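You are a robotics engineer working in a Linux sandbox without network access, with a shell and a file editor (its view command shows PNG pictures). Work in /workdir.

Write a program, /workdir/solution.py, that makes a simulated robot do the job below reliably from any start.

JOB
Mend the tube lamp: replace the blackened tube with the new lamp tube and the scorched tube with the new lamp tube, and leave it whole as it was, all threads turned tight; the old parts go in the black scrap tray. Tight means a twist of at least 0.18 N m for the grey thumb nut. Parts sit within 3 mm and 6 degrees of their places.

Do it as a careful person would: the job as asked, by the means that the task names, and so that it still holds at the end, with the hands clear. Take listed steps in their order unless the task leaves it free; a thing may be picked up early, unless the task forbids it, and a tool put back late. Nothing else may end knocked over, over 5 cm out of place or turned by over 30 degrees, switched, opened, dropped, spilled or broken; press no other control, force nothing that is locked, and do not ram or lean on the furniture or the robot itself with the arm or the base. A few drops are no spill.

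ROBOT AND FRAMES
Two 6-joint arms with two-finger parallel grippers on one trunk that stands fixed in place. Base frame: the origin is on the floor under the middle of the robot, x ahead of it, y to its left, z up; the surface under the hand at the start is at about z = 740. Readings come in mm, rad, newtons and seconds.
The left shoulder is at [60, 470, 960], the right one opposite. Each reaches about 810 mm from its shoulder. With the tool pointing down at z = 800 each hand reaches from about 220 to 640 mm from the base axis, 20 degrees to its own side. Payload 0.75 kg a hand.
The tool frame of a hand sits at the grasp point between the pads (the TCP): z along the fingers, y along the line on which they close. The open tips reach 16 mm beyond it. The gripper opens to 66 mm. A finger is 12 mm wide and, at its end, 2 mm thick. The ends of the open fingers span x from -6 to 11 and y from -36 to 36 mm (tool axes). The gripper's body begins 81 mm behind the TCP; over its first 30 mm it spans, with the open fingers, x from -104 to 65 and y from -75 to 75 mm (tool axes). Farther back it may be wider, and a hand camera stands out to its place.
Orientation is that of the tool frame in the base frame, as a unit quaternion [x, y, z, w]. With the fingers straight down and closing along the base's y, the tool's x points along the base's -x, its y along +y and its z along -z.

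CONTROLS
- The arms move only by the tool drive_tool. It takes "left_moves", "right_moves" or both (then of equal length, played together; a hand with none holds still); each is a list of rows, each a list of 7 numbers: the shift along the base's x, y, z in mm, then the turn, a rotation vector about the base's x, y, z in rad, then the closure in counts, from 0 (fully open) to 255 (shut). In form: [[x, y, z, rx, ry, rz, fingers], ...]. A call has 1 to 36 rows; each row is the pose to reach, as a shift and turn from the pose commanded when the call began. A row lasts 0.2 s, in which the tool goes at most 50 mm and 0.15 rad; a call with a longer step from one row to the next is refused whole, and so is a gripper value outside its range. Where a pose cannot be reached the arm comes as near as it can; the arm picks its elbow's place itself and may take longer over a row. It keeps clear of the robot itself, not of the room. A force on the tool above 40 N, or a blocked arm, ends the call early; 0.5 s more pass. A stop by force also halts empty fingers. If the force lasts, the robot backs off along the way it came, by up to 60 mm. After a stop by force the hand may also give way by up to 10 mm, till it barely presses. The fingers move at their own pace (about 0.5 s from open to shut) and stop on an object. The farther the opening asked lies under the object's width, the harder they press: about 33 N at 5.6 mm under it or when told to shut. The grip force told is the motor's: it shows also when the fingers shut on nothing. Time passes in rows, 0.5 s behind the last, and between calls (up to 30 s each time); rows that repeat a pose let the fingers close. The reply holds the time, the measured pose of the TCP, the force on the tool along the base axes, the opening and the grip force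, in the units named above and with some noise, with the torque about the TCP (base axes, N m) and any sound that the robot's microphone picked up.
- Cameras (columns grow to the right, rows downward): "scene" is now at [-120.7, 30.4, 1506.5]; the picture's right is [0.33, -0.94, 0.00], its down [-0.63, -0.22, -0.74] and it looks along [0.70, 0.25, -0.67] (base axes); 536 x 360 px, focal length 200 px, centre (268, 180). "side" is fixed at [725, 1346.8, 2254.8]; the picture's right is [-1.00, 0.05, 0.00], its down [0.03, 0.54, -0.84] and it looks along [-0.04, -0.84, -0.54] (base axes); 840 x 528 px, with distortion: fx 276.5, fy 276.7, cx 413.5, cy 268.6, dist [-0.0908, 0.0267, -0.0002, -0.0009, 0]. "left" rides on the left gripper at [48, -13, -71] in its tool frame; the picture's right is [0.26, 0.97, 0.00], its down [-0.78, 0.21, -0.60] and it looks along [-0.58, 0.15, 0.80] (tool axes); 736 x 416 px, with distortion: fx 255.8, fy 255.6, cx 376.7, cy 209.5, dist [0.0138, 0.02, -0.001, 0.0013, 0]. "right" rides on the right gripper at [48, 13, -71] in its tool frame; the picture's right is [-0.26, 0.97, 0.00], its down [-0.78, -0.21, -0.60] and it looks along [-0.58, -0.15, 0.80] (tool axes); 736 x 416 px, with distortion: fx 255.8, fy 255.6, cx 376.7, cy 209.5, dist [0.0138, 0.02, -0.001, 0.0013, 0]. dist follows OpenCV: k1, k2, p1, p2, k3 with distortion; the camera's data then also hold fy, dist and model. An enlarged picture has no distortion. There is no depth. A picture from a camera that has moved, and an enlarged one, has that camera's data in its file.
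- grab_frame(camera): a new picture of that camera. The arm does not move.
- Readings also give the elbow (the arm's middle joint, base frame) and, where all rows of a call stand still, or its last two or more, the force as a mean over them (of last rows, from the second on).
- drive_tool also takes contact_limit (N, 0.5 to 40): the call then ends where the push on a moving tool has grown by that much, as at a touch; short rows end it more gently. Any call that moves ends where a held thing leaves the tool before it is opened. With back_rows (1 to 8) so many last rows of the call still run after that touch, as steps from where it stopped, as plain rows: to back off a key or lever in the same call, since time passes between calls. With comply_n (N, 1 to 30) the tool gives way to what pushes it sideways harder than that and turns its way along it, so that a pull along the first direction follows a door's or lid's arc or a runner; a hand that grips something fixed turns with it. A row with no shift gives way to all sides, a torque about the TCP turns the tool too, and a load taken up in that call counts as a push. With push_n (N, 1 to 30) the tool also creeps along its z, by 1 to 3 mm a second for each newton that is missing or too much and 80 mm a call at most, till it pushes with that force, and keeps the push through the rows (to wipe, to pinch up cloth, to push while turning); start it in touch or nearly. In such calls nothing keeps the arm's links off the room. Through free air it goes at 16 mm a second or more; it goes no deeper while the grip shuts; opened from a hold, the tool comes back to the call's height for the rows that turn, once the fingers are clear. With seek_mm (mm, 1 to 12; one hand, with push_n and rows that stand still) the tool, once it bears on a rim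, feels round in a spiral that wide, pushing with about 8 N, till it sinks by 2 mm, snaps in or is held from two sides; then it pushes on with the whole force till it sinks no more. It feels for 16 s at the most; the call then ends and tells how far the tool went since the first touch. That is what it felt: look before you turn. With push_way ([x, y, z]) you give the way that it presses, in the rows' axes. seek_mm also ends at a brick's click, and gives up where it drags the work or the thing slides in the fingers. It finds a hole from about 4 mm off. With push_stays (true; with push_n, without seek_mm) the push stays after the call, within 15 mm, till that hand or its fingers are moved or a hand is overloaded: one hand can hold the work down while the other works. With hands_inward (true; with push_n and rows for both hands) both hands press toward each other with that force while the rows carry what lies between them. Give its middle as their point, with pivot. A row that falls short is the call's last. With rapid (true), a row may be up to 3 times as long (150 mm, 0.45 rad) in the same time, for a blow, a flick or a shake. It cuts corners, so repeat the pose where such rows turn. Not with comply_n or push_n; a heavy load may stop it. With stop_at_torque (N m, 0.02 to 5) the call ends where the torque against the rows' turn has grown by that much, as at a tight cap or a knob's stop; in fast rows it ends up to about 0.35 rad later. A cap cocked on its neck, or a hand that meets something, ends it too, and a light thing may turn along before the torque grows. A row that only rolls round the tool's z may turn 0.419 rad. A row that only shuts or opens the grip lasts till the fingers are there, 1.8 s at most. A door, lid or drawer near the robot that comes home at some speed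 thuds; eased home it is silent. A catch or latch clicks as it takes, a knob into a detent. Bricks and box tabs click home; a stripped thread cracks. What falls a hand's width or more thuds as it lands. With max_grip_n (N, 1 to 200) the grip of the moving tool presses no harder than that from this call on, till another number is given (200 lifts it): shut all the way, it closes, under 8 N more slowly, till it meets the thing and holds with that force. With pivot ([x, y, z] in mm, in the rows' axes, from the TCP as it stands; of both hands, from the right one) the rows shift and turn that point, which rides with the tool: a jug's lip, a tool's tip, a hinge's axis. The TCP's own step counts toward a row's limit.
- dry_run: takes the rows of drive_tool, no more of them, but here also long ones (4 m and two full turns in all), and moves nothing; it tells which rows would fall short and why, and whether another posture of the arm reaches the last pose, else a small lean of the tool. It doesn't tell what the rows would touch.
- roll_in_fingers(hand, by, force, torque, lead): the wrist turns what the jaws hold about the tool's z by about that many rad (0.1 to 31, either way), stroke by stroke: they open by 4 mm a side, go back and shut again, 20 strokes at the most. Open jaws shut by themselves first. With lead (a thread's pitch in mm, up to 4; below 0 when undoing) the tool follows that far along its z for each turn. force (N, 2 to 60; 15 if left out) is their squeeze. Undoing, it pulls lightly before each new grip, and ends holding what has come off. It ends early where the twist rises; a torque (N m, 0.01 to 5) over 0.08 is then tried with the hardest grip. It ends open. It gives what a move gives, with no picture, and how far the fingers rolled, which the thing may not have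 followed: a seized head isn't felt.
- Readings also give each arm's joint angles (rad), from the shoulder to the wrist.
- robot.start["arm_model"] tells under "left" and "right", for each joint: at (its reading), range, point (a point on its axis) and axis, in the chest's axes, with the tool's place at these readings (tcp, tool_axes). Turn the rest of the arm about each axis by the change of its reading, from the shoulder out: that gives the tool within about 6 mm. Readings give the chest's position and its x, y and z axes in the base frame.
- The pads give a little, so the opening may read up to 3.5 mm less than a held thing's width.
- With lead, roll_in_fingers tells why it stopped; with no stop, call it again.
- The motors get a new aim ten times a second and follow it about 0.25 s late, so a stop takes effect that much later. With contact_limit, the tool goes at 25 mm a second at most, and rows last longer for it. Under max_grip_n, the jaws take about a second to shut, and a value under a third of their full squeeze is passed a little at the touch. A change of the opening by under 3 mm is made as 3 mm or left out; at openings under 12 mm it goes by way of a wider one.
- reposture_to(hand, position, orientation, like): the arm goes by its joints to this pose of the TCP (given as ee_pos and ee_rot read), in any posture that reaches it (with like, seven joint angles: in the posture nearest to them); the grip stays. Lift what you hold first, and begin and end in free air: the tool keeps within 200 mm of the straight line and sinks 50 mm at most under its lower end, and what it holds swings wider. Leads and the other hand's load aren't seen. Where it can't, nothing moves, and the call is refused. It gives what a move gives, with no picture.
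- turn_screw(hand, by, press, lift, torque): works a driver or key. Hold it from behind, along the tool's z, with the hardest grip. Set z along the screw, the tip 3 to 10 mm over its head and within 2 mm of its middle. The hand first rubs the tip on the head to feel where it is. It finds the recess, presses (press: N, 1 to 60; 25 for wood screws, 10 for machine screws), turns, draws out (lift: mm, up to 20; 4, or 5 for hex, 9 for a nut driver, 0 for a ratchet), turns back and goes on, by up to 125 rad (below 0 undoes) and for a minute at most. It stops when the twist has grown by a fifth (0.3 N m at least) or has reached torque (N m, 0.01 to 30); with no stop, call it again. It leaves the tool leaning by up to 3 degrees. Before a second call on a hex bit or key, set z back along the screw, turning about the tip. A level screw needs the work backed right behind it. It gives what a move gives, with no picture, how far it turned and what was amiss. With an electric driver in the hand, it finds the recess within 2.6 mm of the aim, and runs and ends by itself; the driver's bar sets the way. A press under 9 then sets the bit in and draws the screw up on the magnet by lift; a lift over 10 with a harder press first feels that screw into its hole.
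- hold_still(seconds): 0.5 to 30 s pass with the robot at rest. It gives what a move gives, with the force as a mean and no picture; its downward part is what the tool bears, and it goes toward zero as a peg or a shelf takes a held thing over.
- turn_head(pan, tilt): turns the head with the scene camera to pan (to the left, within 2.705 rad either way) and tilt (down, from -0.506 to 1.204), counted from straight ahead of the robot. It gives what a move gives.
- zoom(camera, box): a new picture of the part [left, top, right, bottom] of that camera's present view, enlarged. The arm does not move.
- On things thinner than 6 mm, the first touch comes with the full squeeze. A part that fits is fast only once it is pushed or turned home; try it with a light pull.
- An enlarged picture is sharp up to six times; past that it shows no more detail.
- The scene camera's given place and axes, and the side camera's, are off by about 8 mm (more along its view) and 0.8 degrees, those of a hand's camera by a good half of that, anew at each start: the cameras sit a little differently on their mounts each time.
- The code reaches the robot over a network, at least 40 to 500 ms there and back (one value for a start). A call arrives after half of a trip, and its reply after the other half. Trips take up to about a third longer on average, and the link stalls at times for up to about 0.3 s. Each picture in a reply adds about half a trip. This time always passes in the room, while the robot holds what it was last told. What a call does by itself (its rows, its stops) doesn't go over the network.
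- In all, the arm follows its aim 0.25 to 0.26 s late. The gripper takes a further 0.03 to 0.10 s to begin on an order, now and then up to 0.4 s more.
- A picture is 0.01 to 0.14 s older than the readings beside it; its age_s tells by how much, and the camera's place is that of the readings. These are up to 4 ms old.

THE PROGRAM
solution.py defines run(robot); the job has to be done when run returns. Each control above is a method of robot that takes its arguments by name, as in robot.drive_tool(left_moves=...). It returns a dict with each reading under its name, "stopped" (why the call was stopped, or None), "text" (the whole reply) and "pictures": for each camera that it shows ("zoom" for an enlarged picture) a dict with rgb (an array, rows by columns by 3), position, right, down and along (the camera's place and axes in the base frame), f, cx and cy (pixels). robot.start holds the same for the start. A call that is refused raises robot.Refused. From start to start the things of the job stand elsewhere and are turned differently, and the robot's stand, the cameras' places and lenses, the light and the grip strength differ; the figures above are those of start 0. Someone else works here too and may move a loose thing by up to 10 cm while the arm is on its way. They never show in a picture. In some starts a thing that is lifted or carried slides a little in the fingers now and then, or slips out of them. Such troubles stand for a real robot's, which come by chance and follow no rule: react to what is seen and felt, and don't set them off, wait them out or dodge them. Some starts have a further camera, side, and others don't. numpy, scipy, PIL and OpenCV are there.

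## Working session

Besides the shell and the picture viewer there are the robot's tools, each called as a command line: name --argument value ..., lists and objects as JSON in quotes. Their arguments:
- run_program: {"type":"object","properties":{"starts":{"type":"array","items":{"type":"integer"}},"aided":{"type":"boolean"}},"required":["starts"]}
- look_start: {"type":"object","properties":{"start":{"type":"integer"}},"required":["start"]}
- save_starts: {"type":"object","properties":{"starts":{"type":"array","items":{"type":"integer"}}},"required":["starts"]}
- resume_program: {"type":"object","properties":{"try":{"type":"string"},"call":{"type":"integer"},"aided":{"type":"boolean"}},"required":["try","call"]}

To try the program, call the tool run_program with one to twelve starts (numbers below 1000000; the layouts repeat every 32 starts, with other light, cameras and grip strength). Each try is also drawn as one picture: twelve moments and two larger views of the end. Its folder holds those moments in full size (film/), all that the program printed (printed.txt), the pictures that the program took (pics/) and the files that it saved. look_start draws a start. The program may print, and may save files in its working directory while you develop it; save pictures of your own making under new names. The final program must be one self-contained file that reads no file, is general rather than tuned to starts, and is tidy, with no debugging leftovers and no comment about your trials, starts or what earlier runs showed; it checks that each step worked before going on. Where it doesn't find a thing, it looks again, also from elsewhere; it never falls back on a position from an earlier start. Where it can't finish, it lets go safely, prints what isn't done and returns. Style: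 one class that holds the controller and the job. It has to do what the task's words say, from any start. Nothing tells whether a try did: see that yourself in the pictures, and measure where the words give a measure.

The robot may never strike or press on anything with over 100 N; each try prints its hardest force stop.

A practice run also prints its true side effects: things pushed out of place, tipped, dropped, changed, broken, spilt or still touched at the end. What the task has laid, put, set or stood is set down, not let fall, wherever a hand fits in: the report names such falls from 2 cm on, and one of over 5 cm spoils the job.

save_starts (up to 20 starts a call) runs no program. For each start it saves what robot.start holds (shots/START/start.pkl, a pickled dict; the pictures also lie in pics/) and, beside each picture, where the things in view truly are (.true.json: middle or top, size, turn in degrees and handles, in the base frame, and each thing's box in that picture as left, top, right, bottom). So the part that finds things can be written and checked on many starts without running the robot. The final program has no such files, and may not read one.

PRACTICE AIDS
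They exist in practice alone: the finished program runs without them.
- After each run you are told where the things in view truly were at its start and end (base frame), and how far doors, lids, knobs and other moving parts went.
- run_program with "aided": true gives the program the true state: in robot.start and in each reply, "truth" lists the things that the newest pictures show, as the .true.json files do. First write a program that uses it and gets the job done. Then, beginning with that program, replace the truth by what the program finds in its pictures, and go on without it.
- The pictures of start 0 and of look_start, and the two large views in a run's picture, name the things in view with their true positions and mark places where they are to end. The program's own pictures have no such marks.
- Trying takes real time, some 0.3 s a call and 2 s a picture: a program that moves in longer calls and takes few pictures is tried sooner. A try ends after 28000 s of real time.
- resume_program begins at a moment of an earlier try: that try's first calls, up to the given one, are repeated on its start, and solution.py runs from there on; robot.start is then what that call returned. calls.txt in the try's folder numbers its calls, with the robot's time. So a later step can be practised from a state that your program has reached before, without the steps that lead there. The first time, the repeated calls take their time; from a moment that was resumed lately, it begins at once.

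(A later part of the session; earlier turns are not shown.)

```bash
cd /workdir && cat src/e_find.py
```

```text
    # ---- finding things

    def fits_in(self, views, shape, low, high, yaws, cell=4.0, floor=TABLE, doubt=(10, 10, 6, 2, 2, 4), swing=False):
        """All fits of a model that stands somewhere in a region, the best first."""
        fits = []
        for view in views:
            for guess in search(view, shape, low, high, yaws, cell, 2 if len(views) > 1 else 5, floor):
                fits.append(locate(view, shape, guess, doubt, 10, swing))
                fits[-1].view = view
        return sorted(fits, key=lambda fit: -fit.score)

    def survey(self):
        """Look over the table, find the lamp and calibrate both arms on it."""
        for arm in self.arms:
            self.jump(arm, hand([290, -560 * arm.sign, 1060], 0))
        for arm in self.arms:
            self.views += self.overlook(arm)
        shape, doubt = closed_lamp(), (20, 20, 20, 4, 4, 4)
        fits = self.fits_in(self.views[3:7] + self.views[-4:], shape, (280, -200), (620, 480),
                             np.arange(-170, -9, 4.0), doubt=doubt, swing=True)
        if fits[0].share < 0.65:
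            raise RuntimeError("the lamp is not to be seen")
        self.lamp = make_thing("lamp", shape, LAMP_BOX, on_table(*fits[0].pose[:2, 3], yaw_of(fits[0].pose)))
        fixes = [(fit.view.arm, fit.view.q, inverse(fit.view.tool) @ fit.pose) for fit in fits
                 if fit.share > 0.65 and fit.score > fits[0].score / 2 and norm((fit.pose - fits[0].pose)[:3, 3]) < 120]
        for arm in self.arms:
            self.calibrate_joints(fixes)
            for pose in self.viewpoints(arm, apply(self.lamp.pose, [0, 20, FLANGE]), 7, (170, 300), 930):
                self.jump(arm, pose)
                view = self.look(arm)
                self.views.append(view)
                fit = locate(view, shape, self.lamp.pose, doubt, 45, True)
                if fit.share > 0.65 and fit.support > 60:
                    fixes.append((arm, view.q, inverse(view.tool) @ fit.pose))
                    self.calibrate_joints(fixes)
            self.park(arm)
        print(np.degrees(self.left.offsets), np.degrees(self.right.offsets), self.lamp.pose[:2, 3], yaw_of(self.lamp.pose), len(fixes))  #D
        for view in self.views:
            view.tool = forward(view.arm, view.q + view.arm.offsets)
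            view.pose = view.tool @ view.arm.camera

    def map_table(self):
        """Find the trays, the table's edges and whatever else stands on it."""
        own = [[view for view in self.views if view.arm is arm] for arm in self.arms]
        trays = []
        for name, shape, views, low, high in (("tube tray", stock_model(), own[0][:5], (280, 200), (640, 780)),
                                              ("scrap tray", scrap_model(), own[1][:5], (280, -580), (660, -20))):
            fit = self.fits_in(views, shape, low, high, np.arange(-180, 0, 5.0))[0]
            if fit.share < 0.7:
                raise RuntimeError(f"the {name} is not to be seen")
            trays.append(make_thing(name, shape, TRAY_BOX, on_table(*fit.pose[:2, 3], yaw_of(fit.pose))))
        self.stock, self.scrap = trays
        self.scrap.cover = 0.42
        likeness = np.concatenate([wood_likeness(views, self.lamp.pose) for views in own])
        votes, looks = (likeness > 0.55).sum(0), np.isfinite(likeness).sum(0)
        wood = (votes > 0) & (votes >= 0.5 * looks) | (looks == 0) & footprint(self.lamp.pose, LAMP_BOX, 70)
        wood |= footprint(self.lamp.pose, LAMP_BOX, 12)
        rows = np.flatnonzero(wood[:, 30:80].mean(1) > 0.7)
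        top = np.zeros_like(wood)
        top[rows[0]:rows[-1] + 1, np.flatnonzero(wood[rows].mean(0) > 0.5)[0]:] = True
        clutter = top & ~wood & (MAP_POINTS[..., 0] > 500)
        for tray in trays:
            clutter &= ~footprint(tray.pose, TRAY_BOX, 25)
        self.from_edge = depths(top)
        self.from_clutter = depths(cv2.morphologyEx(clutter.astype(np.uint8), cv2.MORPH_OPEN, np.ones((9, 9))) == 0)
        self.views = []

    def look_past(self, arm):
        """A view in which what the hand carries is blanked out."""
        view = self.look(arm)
        if arm.thing:
            block(view, apply(view.tool @ arm.held, corners(*np.array(arm.thing.box) + [[-2], [2]])))
        return view

    def is_apart(self, thing, pose):
        """Whether a place is not that of another thing of the same kind, be it loose or in the lamp."""
        others = [(other.box, other.pose) for other in self.loose if other is not thing]
        others += [(TUBE_BOX, self.lamp.pose @ SOCKETS[k]) for k in self.filled]
        others += [(NUT_BOX, self.stud(nut.arm, nut.side)) for nut in self.nuts if nut.mounted]
        middle = middle_of(thing, pose)
        return all(norm(middle_of(thing, other) - middle) > 17 for box, other in others if box == thing.box)

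    def is_plausible(self, view, thing, fit):
        plain = roughness(view, apply(fit.pose, thing.shape.plain)) < 0.24
        return plain and fit.support > 8 and fit.spread[:2].max() < 3.6 and self.is_apart(thing, fit.pose)

    def in_place(self, view, thing, reach):
        """The best fit of a thing where it was last known to be."""
        level = resting(thing)
        guesses = [level] + [thing.pose] * bool(thing.pose[2, 2] < 0.9993 or abs(thing.pose - level)[2, 3] > 6)
        return best_of(locate(view, thing.shape, guess, STANDING, reach) for guess in guesses)

    def fix(self, arm, thing, reach=25):
        """Correct a thing's place from where the hand is now; tell whether it is seen there.

        A poor fit is also tried farther along the thing's edges, in case it was moved."""
        view, level = self.look_past(arm), resting(thing)
        fit = self.in_place(view, thing, reach)
        if fit.share < 0.9:
            fit = self.askew(view, thing, fit, level)
        if fit.share < 0.85:
            for step in np.concatenate([np.outer((-75, -50, -25, 25, 50, 75), axis) for axis in (X, Y)]):
                rival = locate(view, thing.shape, level @ shift(*step), STANDING, 25)
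                better = rival.share > max(fit.share + 0.05, 0.75) and rival.score > fit.score + 3
                if better and self.is_apart(thing, rival.pose):
                    fit = rival
        self.debug("fix " + thing.name, view, thing.shape, fit, thing.pose)  #D
        if not self.believe(view, thing, fit):
            return False
        arm.rise = np.clip((apply(fit.pose, thing.shape.centre) - apply(level, thing.shape.centre))[2], -5, 5)
        return True

    def refine(self, arm, thing, reach, doubt, *elsewhere):
        """Like fix, for a thing that this hand has just seen from nearby."""
        view, guesses = self.look_past(arm), [shift(z=arm.rise) @ resting(thing), *elsewhere]
        fit = best_of(locate(view, thing.shape, guess, doubt, reach) for guess in guesses)
        self.debug("refine " + thing.name, view, thing.shape, fit, thing.pose)  #D
        return self.believe(view, thing, fit)

    def believe(self, view, thing, fit):
        """Take a fit for the thing's place if it is a good one; tell whether it is."""
        seen = fit.share > thing.share and self.is_plausible(view, thing, fit)
        if seen:
            thing.pose = fit.pose
        return seen

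    def askew(self, view, thing, fit, near):
        """The fit, or a clearly better one of the thing lying tilted near a pose."""
        guesses = [near @ about(thing.shape.centre, rotation(np.radians(tilt))) for tilt in thing.tilts]
        rivals = [locate(view, thing.shape, guess, (8, 8, 8, 4, 4, 4), 25) for guess in guesses]
        return best_of([fit] + [rival for rival in rivals if rival.score > fit.score + 4])

    def lying_fits(self, view, thing, yaws, reach):
        """Fits of a thing that lies about level, in its last known place or round it."""
        levels = [thing.level] + [TABLE + floor for floor in thing.floors if abs(TABLE + floor - thing.level) > 6]
        fits = [fit for level in levels
                for fit in self.fits_in([view], thing.shape, thing.pose[:2, 3] - reach, thing.pose[:2, 3] + reach,
                                        yaws, 1 + size_of(thing) / 120, level, (10, 10, 3, 2, 2, 4))]
        fits.append(self.in_place(view, thing, 12))
        fits[-1].score += 8 * (fits[-1].share > 0.85)
        fits = sorted((fit for fit in fits if self.is_apart(thing, fit.pose)), key=lambda fit: -fit.score)
        return fits + [self.askew(view, thing, fit, fit.pose) for fit in fits[:3] if fits[0].share < 0.9]

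    def leaning_fits(self, view, thing, yaws):
        """Good fits of a thing that has fallen from where it was last known to be, and leans on something."""
        pivot, fits = np.r_[thing.pose[:2, 3], TABLE + 60], []
        for slope in (about(pivot, slope) for slope in thing.slopes):
            sloped = Record(**{**vars(view), "pose": inverse(slope) @ view.pose})
            guesses = search(sloped, thing.shape, pivot[:2] - 120, pivot[:2] + 120, yaws, 3.3, 2,
                             pivot[2] - thing.shape.centre[2])
            fits += [locate(view, thing.shape, slope @ guess, (15, 15, 20, 8, 8, 5), 15) for guess in guesses]
        return [fit for fit in fits if fit.share > 0.8]

    def find(self, arm, thing):
        """Search for a thing round its last known place, from above and from other sides; wider after each mishap."""
        reach = 150 + 40 * min(self.tries, 5)
        middle = facing(arm, shift(*middle_of(thing, resting(thing))))
        yaws = yaw_of(thing.pose) + np.arange(-thing.swing, thing.swing + 1, 5.0)
        beside = [side * arm.sign * Y for side in (230, 170, -230, -170)]
        for offset in beside if arm.thing else reach * np.array([ZERO, 0.85 * Y, -0.85 * Y, -0.6 * X, 0.6 * X]):
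            pose = self.aimed(arm, apply(middle, offset), 110 + reach + 0.4 * size_of(thing))
            if pose is None or pose[2, 3] < CARRY_LEVEL - 30:
                continue
            self.travel(arm, pose)
            if not arm.thing and arm.opening < OPEN:
                self.grip(arm, OPEN)
            view = self.look_past(arm)
            for other in thing.shuns:
                block(view, apply(other.pose, corners(*other.box)))
            fits = self.lying_fits(view, thing, yaws, reach) + self.leaning_fits(view, thing, yaws)
            fits = [fit for fit in fits if self.is_plausible(view, thing, fit)]
            fit = max(fits, key=lambda fit: fit.score * fit.share, default=None)
            if fit: self.debug("find " + thing.name, view, thing.shape, fit, thing.pose)  #D
            if fit and fit.share > 0.72 and fit.cover > thing.cover:
                thing.pose, level = fit.pose, levelled(fit.pose, thing.shape.centre)[2, 3]
                if thing.floors and abs(level - thing.level) > 5:
                    thing.level = level
                return
        raise InterruptedError(f"the {thing.name} is not to be seen")

    def fix_held(self, arm):
        """Measure how the thing lies in the fingers. A larger slip is believed only where it fits clearly better."""
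        view, thing = self.look(arm), arm.thing
        guess = view.tool @ between_pads(arm.held)
        fit = locate(view, thing.shape, guess, np.minimum(thing.slip, (2, 2, 1, 0.6, 0.6, 0.6)), 10)
        tilted = [view.tool @ about(PAD, turn(Y, tilt)) @ between_pads(arm.held) for tilt in (0, -6, 6)]
        slipped = best_of(locate(view, thing.shape, pose, thing.slip, 25) for pose in tilted)
        if slipped.score > fit.score + 1: print(f"      loose {slipped.score:.1f} {slipped.share:.2f} tight {fit.score:.1f} {fit.share:.2f}")  #D
        if slipped.score > fit.score + 4:
            fit = slipped
        self.debug("held " + thing.name, view, thing.shape, fit, guess)  #D
        if fit.share > 0.5:
            arm.held = inverse(view.tool) @ fit.pose

    # ---- taking and leaving things

    def hover(self, arm, thing, relative, opening=None):
        """Bring the hand to a pose that is tied to a thing, and see the thing from there."""
        for _ in range(3):
            self.travel(arm, thing.pose @ relative)
            if opening is not None and opening != arm.opening:
                self.grip(arm, opening)
            expected = thing.pose
            if not self.fix(arm, thing):
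                self.find(arm, thing)
            elif norm(difference(thing.pose @ relative, expected @ relative)[:3]) < 15:
                return
        raise InterruptedError(f"the {thing.name} is not where it seemed to be")

    def close_in(self, arm, thing, grip, opening, back=70):
        """Put the open fingers round a grip on a thing, looking on the way down."""
        self.hover(arm, thing, grip @ shift(z=-back), opening)
        if min(self.reach_margin(arm, shift(z=lift) @ thing.pose @ grip) for lift in (0, 45)) < 0:
            grip = self.long_grip(arm, thing, grip)
        for heights, speed in (((22,), 70), ((6, 0), 40)):
            expected = thing.pose @ grip
            self.move(arm, *[shift(z=height) @ expected for height in heights], speed=speed)
            if not self.fix(arm, thing, 15) or norm(difference(thing.pose @ grip, expected)[:3]) > 9:
                raise InterruptedError(f"the {thing.name} has gone from its place")
        self.settle(arm, thing.pose @ grip, 1.0)
        self.show(arm, "closed in", thing.pose @ grip)  #D
        miss = difference(thing.pose @ grip, self.tool(arm))
        if norm(miss[:2]) > 4 or not -4 < miss[2] < 5:
            raise InterruptedError(f"the fingers don't get round the {thing.name}")

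    def grasp(self, arm, thing):
        if abs(self.grip(arm, 0, thing.squeeze) - thing.width) > 3.5:
            raise InterruptedError(f"the fingers missed the {thing.name}")
        arm.thing, arm.held = thing, between_pads(inverse(self.tool(arm)) @ thing.pose)
        self.show(arm, "grasped " + thing.name, thing.pose)  #D

    def pick(self, arm, thing, grip):
        """Lift a thing that lies free."""
        self.close_in(arm, thing, grip, min(thing.width + 20, 44))
        self.grasp(arm, thing)
        self.move(arm, shift(z=45) @ self.tool(arm), speed=50)
        self.fix_held(arm)

    def let_go(self, arm, room=16):
        """Stop pushing and open the fingers by so much."""
        self.relax(arm)
        if arm.thing:
            arm.thing.pose, arm.thing = self.tool(arm) @ arm.held, None
        self.grip(arm, min(self.width(arm) + room, OPEN))

    def put_down(self, arm, place, room=16):
        """Carry the thing to a place, lower it until it rests there and leave it."""
        thing = arm.thing
        self.travel(arm, shift(z=35) @ place @ inverse(arm.held))
        self.fix_held(arm)
        goal = place @ inverse(arm.held)
        self.move(arm, shift(z=7) @ goal, speed=50)
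        thing.level = place[2, 3]
        for depth in range(1, 17, 3):
            self.move(arm, shift(z=-depth) @ goal, speed=15, free=False)
            self.show(arm, f"down {depth}", goal)  #D
            if self.tool(arm)[2, 3] > goal[2, 3] - depth + 2.5:
                break
        else:
            raise InterruptedError(f"the {thing.name} finds nothing to rest on")
        self.let_go(arm, room)
        self.move(arm, shift(z=45) @ self.tool(arm), speed=60)
```

```bash
cd /workdir && python3 t72.py 'runs/0[45]*_start*/out.txt' | grep hood | cut -c1-330; cat t72.py; grep -n "def tipped" -A8 src/*.py; grep -n "def hood_model" -A28 src/c_models.py
```

```text
040160 hood l |1.4 -0.9 24.3 |2.1 -0.8 20.3 -- blocked
040160 hood l |-3.5 -0.6 24.4 |-3.7 -1.9 11.2 |-5.2 -2.3 0.4 S -3.8 -3.4 -1.1 / 0.1 -0.1 S -3.4 -0.1 0.6 / 0.4 -0.1 S -3.2 -4.4 -0.7 / -0. -0. T 1, -34, 20 0
040165 hood l |0. 0.1 26.2 |2.5 -0.8 20.1 -- blocked
040165 hood l |-1.3 -1.4 24.8 |-1.7 -1.3 11.5 |-1.8 -1.2 10. -- blocked
040165 hood l |1.1 2.6 31.1 -- blocked
040165 hood l |2.3 1.6 31. -- blocked
040165 hood l |1.5 1.7 31. -- blocked
040165 hood l |1.7 1.9 31.1 -- blocked
040165 hood l |0.3 -0.1 22.8 |-0.7 -0. 12.2 |-0.5 0.9 -0.6 S -0.2 0.4 -0.6 / 0.3 -0.1 S -0.4 0.6 -0.7 / 0.3 0.1 S -0.3 0.7 -1. / 0.2 0.1 T 2, -34, 20 0
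040167 hood l |-1.1 -0.6 22.8 |-0.7 -0.3 12.8 |0.7 -0.1 -0.3 S 0.5 -0.3 -0. / -0. 0. S 0.6 -0. -0.2 / -0.1 -0.1 S 1.5 -0.2 0. / -0.2 0.3 T 1, -34, 20 0
040168 hood l |-0.3 -0. 21.8 |-0.8 0. 12.9 |0.7 0.1 -0.1 S 0.9 -0.6 -0.2 / -0.2 -0.1 S 1.4 0.9 0.5 / 0.5 -0.3 S 1.1 -0.6 0.1 / -0.1 -0. T -0, -34, 20 0
040170 hood r |-0.1 -0.9 25.1 |-0.2 -0.5 12.4 |-1.2 -0.2 -0.2 S -1.5 -0.2 -0.1 / 0.1 -0.2 S -0.5 -0.1 -0. / 0.1 -0.2 S -0.1 -0.1 0.1 / 0.3 -0.2 T 1, -33, 20 0
040172 hood l |-1.6 1.2 30.2 -- blocked
040172 hood l |1.1 -0.6 26.4 |4.2 -0.4 16.3 |0.1 0.4 -0.5 S 0.2 -0.1 -0.8 / 0.1 0.1 S 0.3 0.1 -1. / 0.1 0.1 S 0.3 -0.3 -1. / 0.2 0.2 T -1, -34, 20 0
040173 hood l |-1.5 -0.7 21.8 |-0.3 -0.4 13.3 |-0.5 -0.2 -0.2 S -0.6 -0.3 0.2 / 0.1 -0.2 S 1.2 0.5 1.2 / 0.5 -0.4 S -0.3 -0.3 -0.1 / -0. -0.3 T 1, -33, 20 0
040174 hood l |-0.6 0. 22.5 |-0.3 -0.1 12.3 |0.3 0.3 -0.5 S 0.5 0.6 -1.1 / 0.3 -0.4 S 0.7 0.5 -0.9 / 0.2 -0.3 S 1.6 0.2 -0.9 / 0.2 -0.1 T -0, -35, 20 0
040175 hood l |0.5 -1. 25.9 |3. -1. 20.1 -- blocked
040175 hood l |-3.9 -1.3 23.1 |-4.1 -1.5 12.1 |-5.1 -1.5 1.1 S -2.6 -3.6 -1.1 / 0.1 -0.1 S -1.9 -3.8 -1. / 0. -0.2 S -3.8 0.9 1.9 / 1. 0.6 T 0, -34, 20 0
040176 hood l |-0.7 -0.2 23.2 |-0.4 -0.1 13.7 |0.8 0.6 -0.2 S 0.2 -0. -0.8 / 0.5 -0.1 S 0.6 -0.1 -0.6 / 0.4 -0. S 0.9 -0.2 -0.5 / 0.2 -0.1
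040177 hood r |-1.6 -0.9 25.8 |-3.7 -0.7 22.3 -- blocked
040177 hood r |-1.9 0.6 30.5 -- blocked
040177 hood r |-3.8 0.2 30.3 -- blocked
040177 hood r |-0.8 -1. 30. -- blocked
040177 hood r |-1.2 -0.8 30.6 -- blocked
040177 hood r |-2.1 0.6 30.6 -- blocked
040177 hood r |0.5 -0.8 21. |0.3 -0.2 11.6 |-0.6 -0. -0.7 S -0.3 0.2 -0.5 / 0.2 -0.2 S -0.2 -0.2 -0. / 0.3 -0.3 S 1.9 0.1 1.7 / 0.6 -0.2 T 1, -34, 20 0
042185 hood l |-0.1 -0.3 25.8 |1.2 -0.8 13.8 |-0.9 0.2 1.2 S -0.8 -0.2 0.8 / 0.4 -0.1 T 0, -33, 52 0
042186 hood r |0.5 -0.1 20.2 |0.4 -0.6 10.5 |-1.5 0.1 -0.1 S -2.4 0.1 -0.2 / 0.3 -0.3 T -1, -33, 52 0
042190 hood l |-0.1 -1.2 22.4 |-0.7 -1.6 10.8 |-0.6 -1. -0.7 S -0.9 -0.7 0.2 / 0. -0.3 T 0, -32, 52 0
042191 hood r |1.3 0.8 21.1 |1.2 0.6 12.5 |-0.7 1. 0.1 S -1.2 0.2 -0.1 / 0.1 -0.4 T -0, -33, 52 0
042199 hood l |-0.2 -0.2 23.7 |-0.1 0.2 13.6 |0.7 0.5 0. S -0.1 -0.9 0. / -0. -0.1 T -1, -34, 52 0
044200 hood l |-1.1 -0.5 26.3 |-2.6 0.2 12.1 |0.3 0.3 -0.1 S -0.2 -0.6 0. / -0.1 -0.3 T 1, -34, 52 0
044201 hood l |1.6 -0.5 30.6 -- blocked
044201 hood l |0.6 -0.7 24.7 |1.8 -0.7 19.5 -- blocked
044201 hood l |-1.9 -3.9 22.4 |-1.8 -2.9 12.7 |-1.9 -2.7 9.3 -- blocked
044201 hood l |1.5 0.7 30.5 -- blocked
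044201 hood l |0.9 0.2 30.8 -- blocked
044201 hood l |0.8 -0.2 30.9 -- blocked
044201 hood l |0.6 -1.1 30.6 -- blocked
044201 hood l |1.7 0.2 30.7 -- blocked
044201 hood l |-1.2 -1. 22.5 |-0.8 -1.5 12.5 |-0.3 -0.5 -0.2 S 1. 1.4 1. / 0.5 -0.4 T 1, -34, 52 0
044203 hood l |0.4 0.8 30.2 -- blocked
044203 hood l |-0.8 0.5 30.1 -- blocked
044203 hood l |-1.9 -0.3 25. |-5. -1. 19. -- blocked
044203 hood l |-0. -2. 24.1 |0.5 -2.6 13.5 |-0.1 -1.9 9.1 -- blocked
044203 hood l |-0.9 2.1 30. -- blocked
044203 hood l |-2.6 0.5 30. -- blocked
044203 hood l |0.2 1.8 30.2 -- blocked
044203 hood l |0.4 2.2 30. -- blocked
044203 hood l |1.5 1.4 30.1 -- blocked
044203 hood l |-0.3 -0.6 21.7 |-0.1 0.4 14.3 |-1.4 0.9 -0.9 S -0.4 0.5 0. / 0.1 0. T -1, -33, 52 0
044213 hood l |-0.2 0.2 23.3 |-0.4 -0.5 13.8 |-0.5 1. -0.4 S 0.7 1.1 0.1 / -0.1 0.1 T 1, -32, 52 0
044214 hood r |-1.3 -0.3 27.6 |-4.4 -0.1 20.6 -- blocked
044214 hood r |2.3 0.3 20.5 |1.3 0.5 11.8 |0.3 0.9 -0.2 S -0.7 0.7 -0.1 / 0.1 -0.4 T -1, -33, 52 0
044219 hood r |-0.4 -1.2 21.5 |-0.7 -0.7 14.4 |-2.2 0. -0.2 S -2.8 0.1 0.1 / 0.3 -0.3 T -0, -33, 52 0
044225 hood r |1.2 0.3 21.1 |1. -0.3 10.9 |-1.1 0.7 -0.6 S -1.8 0.5 -0.5 / 0.4 -0.2 T -1, -32, 52 0
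044243 hood l |1.8 -1. 25.3 |3.1 -0.4 19.7 -- blocked
044243 hood l |-3.8 -2.3 21.2 |-4.1 -2.4 11.6 |-4.7 -2.5 -0.2 S -3.6 -3.8 -1.2 / 0.4 -0.1 T 0, -33, 52 0
046220 hood r |-2.9 -0.4 26.4 |-5.9 -0.8 20.1 -- blocked
046220 hood r |2. -2.2 21.1 |1. -2. 20.7 -- blocked
046220 hood r |-2.2 0.4 31.8 -- blocked
046220 hood r |-0.7 -0.7 29.1 -- blocked
046220 hood r |-1.8 1.8 30.8 -- blocked
046220 hood r |-2.9 -0.3 30.7 -- blocked
046220 hood r |0.1 -0. 20. |-0.4 0.1 12.4 |-1.4 0.5 -0.1 S -1.1 0. -0.4 / 0.2 -0.3 T 1, -34, 52 0
048215 hood r |1. 0.3 21.2 |0.7 -0.3 10.8 |-0.6 -0.5 -0.3 S -1. -0.5 -0.1 / 0.3 -0.2 T -1, -33, 52 0
050260 hood l |0.7 1.7 32.2 -- blocked
050260 hood l |0.6 0.9 31.6 -- blocked
050260 hood l |0.7 0.5 31.1 -- blocked
050260 hood l |-0. 2.1 33. -- blocked
050260 hood l |-0. 1.3 31.5 -- blocked
050260 hood l |-0. -0.7 25.9 |1.3 -0.3 20.4 -- blocked
050260 hood l |-1. 0.3 23.1 |-1.1 -0.4 12.8 |-1. -0.2 1.3 S 1.2 0.4 0.5 / 0. 0.2 T 1, -32, 52 0
050275 hood l |2.5 -1.2 21.7 |2.7 -0.5 20.2 -- blocked
050275 hood l |0.8 0.7 31. -- blocked
050275 hood l |-0.1 1.9 31.1 -- blocked
050275 hood l |0.5 1.1 30.9 -- blocked
050275 hood l |0.4 1.8 30.6 -- blocked
050275 hood l |0.5 1.8 30.8 -- blocked
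050275 hood l |1. -0.1 23. |0.2 -0.9 12.2 |0.3 0.8 0.5 S 0.3 0.5 0.5 / 0.4 0.1 T 0, -33, 52 0
050285 hood l |-0.4 -0.3 24.4 |-0.3 0.1 14.9 |-0.2 1.6 -0.5 S 0. 1.4 -0.7 / 0.5 0.4 T -1, -32, 52 0
import glob,re,sys
for f in sorted(glob.glob(sys.argv[1])):
    L=open(f).read().split('\n'); cur=None
    for l in L:
        m=re.search(r'grasped (\w+)',l)
        if m: what=m.group(1)
        m=re.search(r'(\w) lead \[(.*?)\]',l)
        if m:
            if cur: print(cur,'-- blocked')
            cur='%s %s %s'%(f[5:8]+f[14:17],what[:4],m.group(1))
        m=re.search(r' way \[(.*?)\] \[(.*?)\]',l)
        if m and cur: cur+=' |'+' '.join(m.group(1).split())
        m=re.search(r' sits \[(.*?)\] \[(.*?)\]',l)
        if m and cur: cur+=' S '+' '.join(m.group(1).split())+' / '+' '.join(m.group(2).split()[:2])
        m=re.search(r'TRUTH sits .*\[\(\[(.*?)\], .*, (\d+)\)',l)
        if m and cur: print(cur,'T',m.group(1).replace('.0',''),m.group(2)); cur=None
    if cur: print(cur)
src/a_geo.py:73:def tipped(x, y, z, front=0.0, left=0.0):
src/a_geo.py-74-    """A plate's pose from its seat, with its front and its left side lowered by so many degrees."""
src/a_geo.py-75-    return shift(x, y, z) @ about(84 * Z, turn(X, front) @ turn(Y, -left))
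src/a_geo.py-76-
src/a_geo.py-77-
src/a_geo.py-78-def on_table(x, y, yaw):
src/a_geo.py-79-    return shift(x, y, TABLE) @ turn(Z, yaw)
src/a_geo.py-80-
src/a_geo.py-81-
140:def hood_model():
141-    edges, solids = hood_edges()
142-    holes = [ring([s * STUD_X, 0, FLANGE], 3.2, 10) for s in SIDES]
143-    return model(edges + holes, solids, (0, 0, FLANGE), plate_face(112))
144-
145-
146-def reflector_model():
147-    return model(*reflector_edges(), (0, 0, 86), plate_face(84.5))
148-
149-
150-def tube_model(with_plug=True):
151-    return model(*tube_edges(with_plug), (0, -12, 0))
152-
153-
154-def nut_model():
155-    return model([ring(13.5 * Z, 12.72, 61, 1), ring(ZERO, 12.72, 61, -1), ring(14 * Z, 3.3, 10)], centre=14 * Z)
156-
157-
158-def scrap_model():
159-    """The black tray: the inside of its rim and the outside of its foot."""
160-    edges = []
161-    for out, half, length in ((X, 64, 104), (Y, 104, 64)):
162-        for way in (-out, out):
163-            along = (length - 10) * np.cross(Z, way)
164-            for middle, face in ((half * way + 29 * Z, 0.15 * Z - way), ((half - 0.5) * way, way)):
165-                edges.append(line(middle - along, middle + along, [face], round(length / 20) * 8, kind="rim"))
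166-    return model(edges, centre=(0, 0, 29))
167-
168-
```

```bash
cd /workdir && cat dev/x73.py; cat dev/devlib.py; cat rep.py; grep CHECKPOINT runs/050_start{260,275,285}/out.txt runs/048*/out.txt; grep -n "lead \|way \[" runs/050_start260/out.txt | tail -22 | cut -c1-220
```

```text
def run(robot):
    def go(m):
        for a in m.arms: a.command, a.synced, a.give = m.joints(a), False, np.zeros(6); a.opening = m.width(a)
        m.stand_back(); m.attempt(m.refit_plate, m.hood)
    develop(robot, go)

# ---- dev only
import pickle, time, sys, contextlib, traceback, base64, zlib
np.set_printoptions(precision=1, suppress=True, linewidth=190)
def draw(view, items, sc=1):
    im = cv2.resize(cv2.cvtColor(view.picture['rgb'], cv2.COLOR_RGB2BGR), None, fx=sc, fy=sc, interpolation=cv2.INTER_CUBIC)
    for shape, pose in items:
        s = project(view, shape, pose)
        if not len(s.spots): continue
        find_edges(view, s, 3); miss = abs(s.found - (s.spots * s.normal).sum(1)[:, None]); good = ((miss < 1.3) & (s.belief > 0)).any(1)
        for p, g, c in zip(s.spots, good, s.clear):
            if c: cv2.circle(im, tuple(np.int32(((p + .5) * sc - .5) * 16)), 13, (0, 170, 0) if g else (0, 0, 255), -1, cv2.LINE_AA, 4)
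    return im
class Dev(Mender):
    def __init__(s, robot):
        s.truth = robot.start.get('truth'); s.ncall = 0; s.log = []; s.moves = []
        class Tap:
            start = robot.start
            Refused = robot.Refused
            def __getattr__(t, name):
                def f(**k):
                    s.ncall += 1
                    r = getattr(robot, name)(**k)
                    if r.get('truth'): s.truth = r['truth']
                    extra = [l for l in r['text'].split('\n') if not l.startswith(('time_s', 'left_', 'right_', 'chest', 'head pan', 'picture', 'stops so far')) and 'joints allow' not in l and l.strip()]
                    if extra and name != 'grab_frame': print(f'    <{s.ncall}>', ' '.join(extra)[:200])
                    return r
                return f
        super().__init__(Tap())
    def look(s, arm, masked=True):
        v = super().look(arm, masked)
        v.n = s.ncall
        p = {k: x for k, x in v.picture.items() if k != 'rgb'}
        s.log.append(dict(n=s.ncall, arm=arm.name, q=v.q, offsets=arm.offsets.copy(), camera=arm.camera.copy(), width=v.width, picture=p, held=arm.held if arm.thing else None, lamp=s.lamp and s.lamp.pose, items=[]))
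        return v
    def note(s, arm, goal, free):
        r = s.reading
        s.moves.append(dict(n=s.ncall, arm=arm.name, q=s.joints(arm), goal=goal, cmd=arm.command.copy(), way=arm.way.copy(), free=free, F=r[arm.name + '_wrist_force'], T=r[arm.name + '_torque']))
    def debug(s, tag, view, shape, fit, before):
        d = inverse(before @ shift(*shape.centre)) @ fit.pose @ shift(*shape.centre)
        print(f'  [{view.n}] {view.arm.name[0]} {tag} share {fit.share:.2f} sup {fit.support:.0f} sc {fit.score:.0f} cov {fit.cover:.2f} sp {max(fit.spread[:2]):.1f} moved', d[:3, 3], np.degrees(rotvec(d)))
        for e in s.log:
            if e['n'] == view.n: e['items'].append((tag, inverse(view.pose) @ fit.pose))
        cv2.imwrite(f'd{view.n:04d}_{tag.replace(" ", "_")}.jpg', draw(view, [(shape, fit.pose)]))
    def show(s, arm, tag='', frame=np.eye(4)):
        r = s.reading; T = inverse(frame) @ s.tool(arm); h = arm.name
        print(f"[{s.ncall}] {h[0]} {tag} t={r['time_s']:.0f} p={T[:3,3]} F={np.array(r[h+'_wrist_force'])} Tz={r[h+'_torque'][2]} w={r[h+'_gripper_width']} f={r[h+'_finger_force']}")
    def tubes(s, tag, name='lamp tube'):
        if s.truth is None: return
        T = s.truth or []
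        L = [t for t in T if t['name'] == 'tube lamp']
        print('   TRUTH', tag, L and (L[0]['centre'], L[0]['yaw']), L and [(apply(inverse(shift(*L[0]['centre']) @ turn(Z, L[0]['yaw'])), t['centre']).round().tolist(), t['yaw'], t['tilt']) for t in T if t['name'] == name])
    def checkpoint(s, name):
        st = {k: v for k, v in s.__dict__.items() if k not in ('robot', 'reading', 'views', 'moves', 'log', 'truth', 'replies')}
        pickle.dump(st, open(f'state_{name}.pkl', 'wb')); print('CHECKPOINT', name, s.ncall, s.reading['time_s'])
    def restore(s):
        n = s.ncall; s.__dict__.update(pickle.loads(zlib.decompress(base64.b64decode(STATE)))); s.ncall += n
        for t in [s.lamp, s.hood, s.reflector, s.stock, s.scrap, *getattr(s, 'nuts', [])]:
            if t: vars(t).update({**vars(make_thing('', 0, 0, t.pose)), **vars(t)})
        for p in (s.hood, s.reflector):
            if p: p.slopes, p.share, p.shape = SLOPES, 0.68, (hood_model if p is s.hood else reflector_model)()
        for t in [s.lamp, s.stock, s.scrap, *s.nuts, *s.loose]:
            if t: vars(t.shape).setdefault('plain', np.zeros((0, 3)))
        for p in (s.hood, s.reflector):
            if p: p.bare.plain = p.covered.plain = np.zeros((0, 3))
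        if s.reflector: s.reflector.way, s.hood.way = REFLECTOR_WAY, HOOD_WAY
    def dump(s):
        pickle.dump(dict(views=s.log, moves=s.moves), open('log.pkl', 'wb'))
def develop(robot, *steps):
    with open('out.txt', 'w', buffering=1) as out, contextlib.redirect_stdout(out):
        m = Dev(robot)
        try:
            if 'STATE' in globals(): m.restore()
            for step in steps:
                step(m) if callable(step) else (getattr(m, step)(), m.checkpoint(step))
            print('ALL DONE')
        except Exception: traceback.print_exc(file=out)
        finally: m.dump()
def rep(f,a,b,n=1):
    s=open(f).read(); assert s.count(a)>=1,('missing',a[:60]); assert n==0 or s.count(a)==n,('count',s.count(a),a[:60]); open(f,'w').write(s.replace(a,b))
def meth(f,name,new):
    """replace def name (method or function) by new text"""
    import re
    s=open(f).read(); m=re.search(r'^( *)def '+name+r'\(',s,re.M); assert m,name
    ind=len(m.group(1)); e=re.search(r'\n+(?= {0,%d}\S)|\Z'%ind,s[m.end():]); 
    open(f,'w').write(s[:m.start()]+new.strip('\n')+s[m.end()+e.start():]+('' if e.group(0) else '\n'))
runs/050_start260/out.txt:CHECKPOINT survey 67 107.7
runs/050_start260/out.txt:CHECKPOINT map_table 67 107.7
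runs/050_start260/out.txt:CHECKPOINT arrange_bench 85 156.8
runs/050_start260/out.txt:CHECKPOINT nuts 227 454.2
runs/050_start260/out.txt:CHECKPOINT open_up 265 540.1
runs/050_start260/out.txt:CHECKPOINT black 382 777.1
runs/050_start260/out.txt:CHECKPOINT scorc 508 1033.7
runs/050_start260/out.txt:CHECKPOINT change_tubes 510 1041.2
runs/050_start260/out.txt:CHECKPOINT reflector 541 1107.2
runs/050_start260/out.txt:CHECKPOINT hood 647 1302.0
runs/050_start260/out.txt:CHECKPOINT close_up 915 1810.8
runs/050_start260/out.txt:CHECKPOINT put_lamp_home 935 1854.1
runs/050_start275/out.txt:CHECKPOINT survey 68 105.7
runs/050_start275/out.txt:CHECKPOINT map_table 68 105.7
runs/050_start275/out.txt:CHECKPOINT arrange_bench 68 105.7
runs/050_start275/out.txt:CHECKPOINT nuts 202 375.3
runs/050_start275/out.txt:CHECKPOINT open_up 245 461.8
runs/050_start275/out.txt:CHECKPOINT black 380 717.0
runs/050_start275/out.txt:CHECKPOINT scorc 505 950.8
runs/050_start275/out.txt:CHECKPOINT change_tubes 507 958.0
runs/050_start275/out.txt:CHECKPOINT reflector 539 1020.4
runs/050_start275/out.txt:CHECKPOINT hood 632 1182.1
runs/050_start275/out.txt:CHECKPOINT close_up 851 1574.7
runs/050_start275/out.txt:CHECKPOINT put_lamp_home 851 1574.7
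runs/050_start285/out.txt:CHECKPOINT survey 68 109.7
runs/050_start285/out.txt:CHECKPOINT map_table 68 109.7
runs/050_start285/out.txt:CHECKPOINT arrange_bench 107 218.6
runs/050_start285/out.txt:CHECKPOINT nuts 241 489.0
runs/050_start285/out.txt:CHECKPOINT open_up 279 573.8
runs/050_start285/out.txt:CHECKPOINT black 411 813.4
runs/050_start285/out.txt:CHECKPOINT scorc 538 1062.8
runs/050_start285/out.txt:CHECKPOINT change_tubes 540 1070.5
runs/050_start285/out.txt:CHECKPOINT reflector 569 1129.1
runs/050_start285/out.txt:CHECKPOINT hood 599 1186.3
runs/050_start285/out.txt:CHECKPOINT close_up 858 1640.7
runs/050_start285/out.txt:CHECKPOINT put_lamp_home 878 1682.0
259:[532] l way [ 0.1 -0.1  3.6] [ 2.2 -1.8  0.1] short -1.4 t=1088 p=[  1.7  -0.8 108.7] F=[-0.5  0.   3.9] Tz=0.07 w=7.1 f=33.2
260:[533] l way [-0.9 -0.3  5. ] [ 2.6 -2.1 -0.3] short -0.0 t=1090 p=[  0.6  -1.1 110.1] F=[  7.9 -12.   -2.9] Tz=-0.03 w=7.1 f=32.9
261:[534] l way [-0.6  0.6  2.1] [2.7 0.1 0. ] short 1.1 t=1092 p=[  1.5  -0.3 107.1] F=[-9.   6.8  2.2] Tz=0.05 w=7.1 f=32.9
262:[535] l way [-0.1 -1.5  2.6] [ 3.   0.1 -0.2] short 1.6 t=1093 p=[  2.   -2.5 107.7] F=[10.  -8.  -0.6] Tz=-0.05 w=7.1 f=32.8
263:[536] l way [ 1.1 -0.6 -0.5] [ 0.1 -0.1 -0.1] short 2.5 t=1095 p=[  3.1  -0.8 104.6] F=[-6.6  8.   4.8] Tz=-0.01 w=7.1 f=33.2
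276:[561] l lead [-1.1 -1.  34.4] t=1148 p=[  0.8  -0.2 167.4] F=[ 4.2 -4.2 -4.1] Tz=-0.03 w=17.5 f=32.5
277:[562] l way [ 0.7  1.7 32.2] [ 0.5 -0.3  0.2] short 8.2 t=1151 p=[  2.1   1.9 165.2] F=[ 1.6 -3.4 15.1] Tz=0.03 w=17.5 f=32.9
280:[566] l lead [-0.1 -1.  36.7] t=1156 p=[  1.8  -0.5 170.5] F=[  9.2 -10.2  -2.5] Tz=0.03 w=17.5 f=32.9
281:[567] l way [ 0.6  0.9 31.6] [ 0.4 -0.1 -0.1] short 7.6 t=1158 p=[  2.3   0.9 165.4] F=[ 1.4 -1.  15.5] Tz=0.0 w=17.5 f=33.5
284:[573] l lead [-0.3 -0.6 36. ] t=1165 p=[  1.2  -0.5 170.1] F=[ 0.3 -0.4 -6.3] Tz=-0.02 w=17.5 f=33.0
285:[574] l way [ 0.7  0.5 31.1] [ 0.4 -0.3  0.3] short 7.1 t=1167 p=[  1.7   0.1 165.2] F=[ 2.2 -2.  15.6] Tz=0.11 w=17.5 f=32.7
288:[580] l lead [-1.6  0.6 36.2] t=1175 p=[ -0.4   1.4 168.5] F=[ 1.6 -0.6 -5.3] Tz=0.0 w=17.5 f=32.7
289:[581] l way [-0.   2.1 33. ] [ 0.5 -0.2  0.3] short 9.0 t=1177 p=[  0.8   2.5 165.3] F=[ 1.3 -0.7 17.9] Tz=-0.04 w=17.5 f=32.9
292:[587] l lead [-1.  -0.1 35.4] t=1185 p=[  0.3  -0.2 169.1] F=[-0.6  0.  -0.3] Tz=-0.02 w=17.5 f=33.1
293:[588] l way [-0.   1.3 31.5] [ 0.5 -0.2  0.3] short 7.5 t=1187 p=[  1.2   0.9 165.2] F=[ 1.1 -1.8 16. ] Tz=0.03 w=17.5 f=32.7
296:[592] l lead [-0.7 -0.9 35.7] t=1192 p=[  0.6  -1.  169.8] F=[ 7.5 -8.4 -2.2] Tz=0.0 w=17.5 f=32.9
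297:[593] l way [-0.  -0.7 25.9] [0.1 0.1 0.1] short 1.9 t=1194 p=[  1.2  -0.9 159.9] F=[-0.1 -2.2  3.9] Tz=0.01 w=17.5 f=32.9
298:[594] l way [ 1.3 -0.3 20.4] [ 0.2 -0.1  0.2] short 6.4 t=1196 p=[  2.5  -0.6 154.5] F=[ 1.1 -2.2 15.1] Tz=0.02 w=17.5 f=33.1
316:[639] l lead [-0.1 -0.6 37.4] t=1283 p=[  2.6   0.  172.2] F=[ 3.1 -3.8 -4.7] Tz=0.0 w=17.5 f=32.7
317:[640] l way [-1.   0.3 23.1] [-0.2  0.3  0. ] short -0.9 t=1285 p=[  2.   1. 158.] F=[0.4 1.  0.3] Tz=-0.02 w=17.5 f=33.3
318:[641] l way [-1.1 -0.4 12.8] [-0.3  0.2  0.1] short -1.2 t=1287 p=[  1.8   0.3 147.6] F=[0.6 0.3 2.3] Tz=-0.03 w=17.5 f=33.1
319:[642] l way [-1.  -0.2  1.3] [-0.1  0.1 -0.1] short 4.3 t=1290 p=[  1.8   0.3 136.2] F=[ 0.3  0.3 11.5] Tz=-0.01 w=17.5 f=33.2
```

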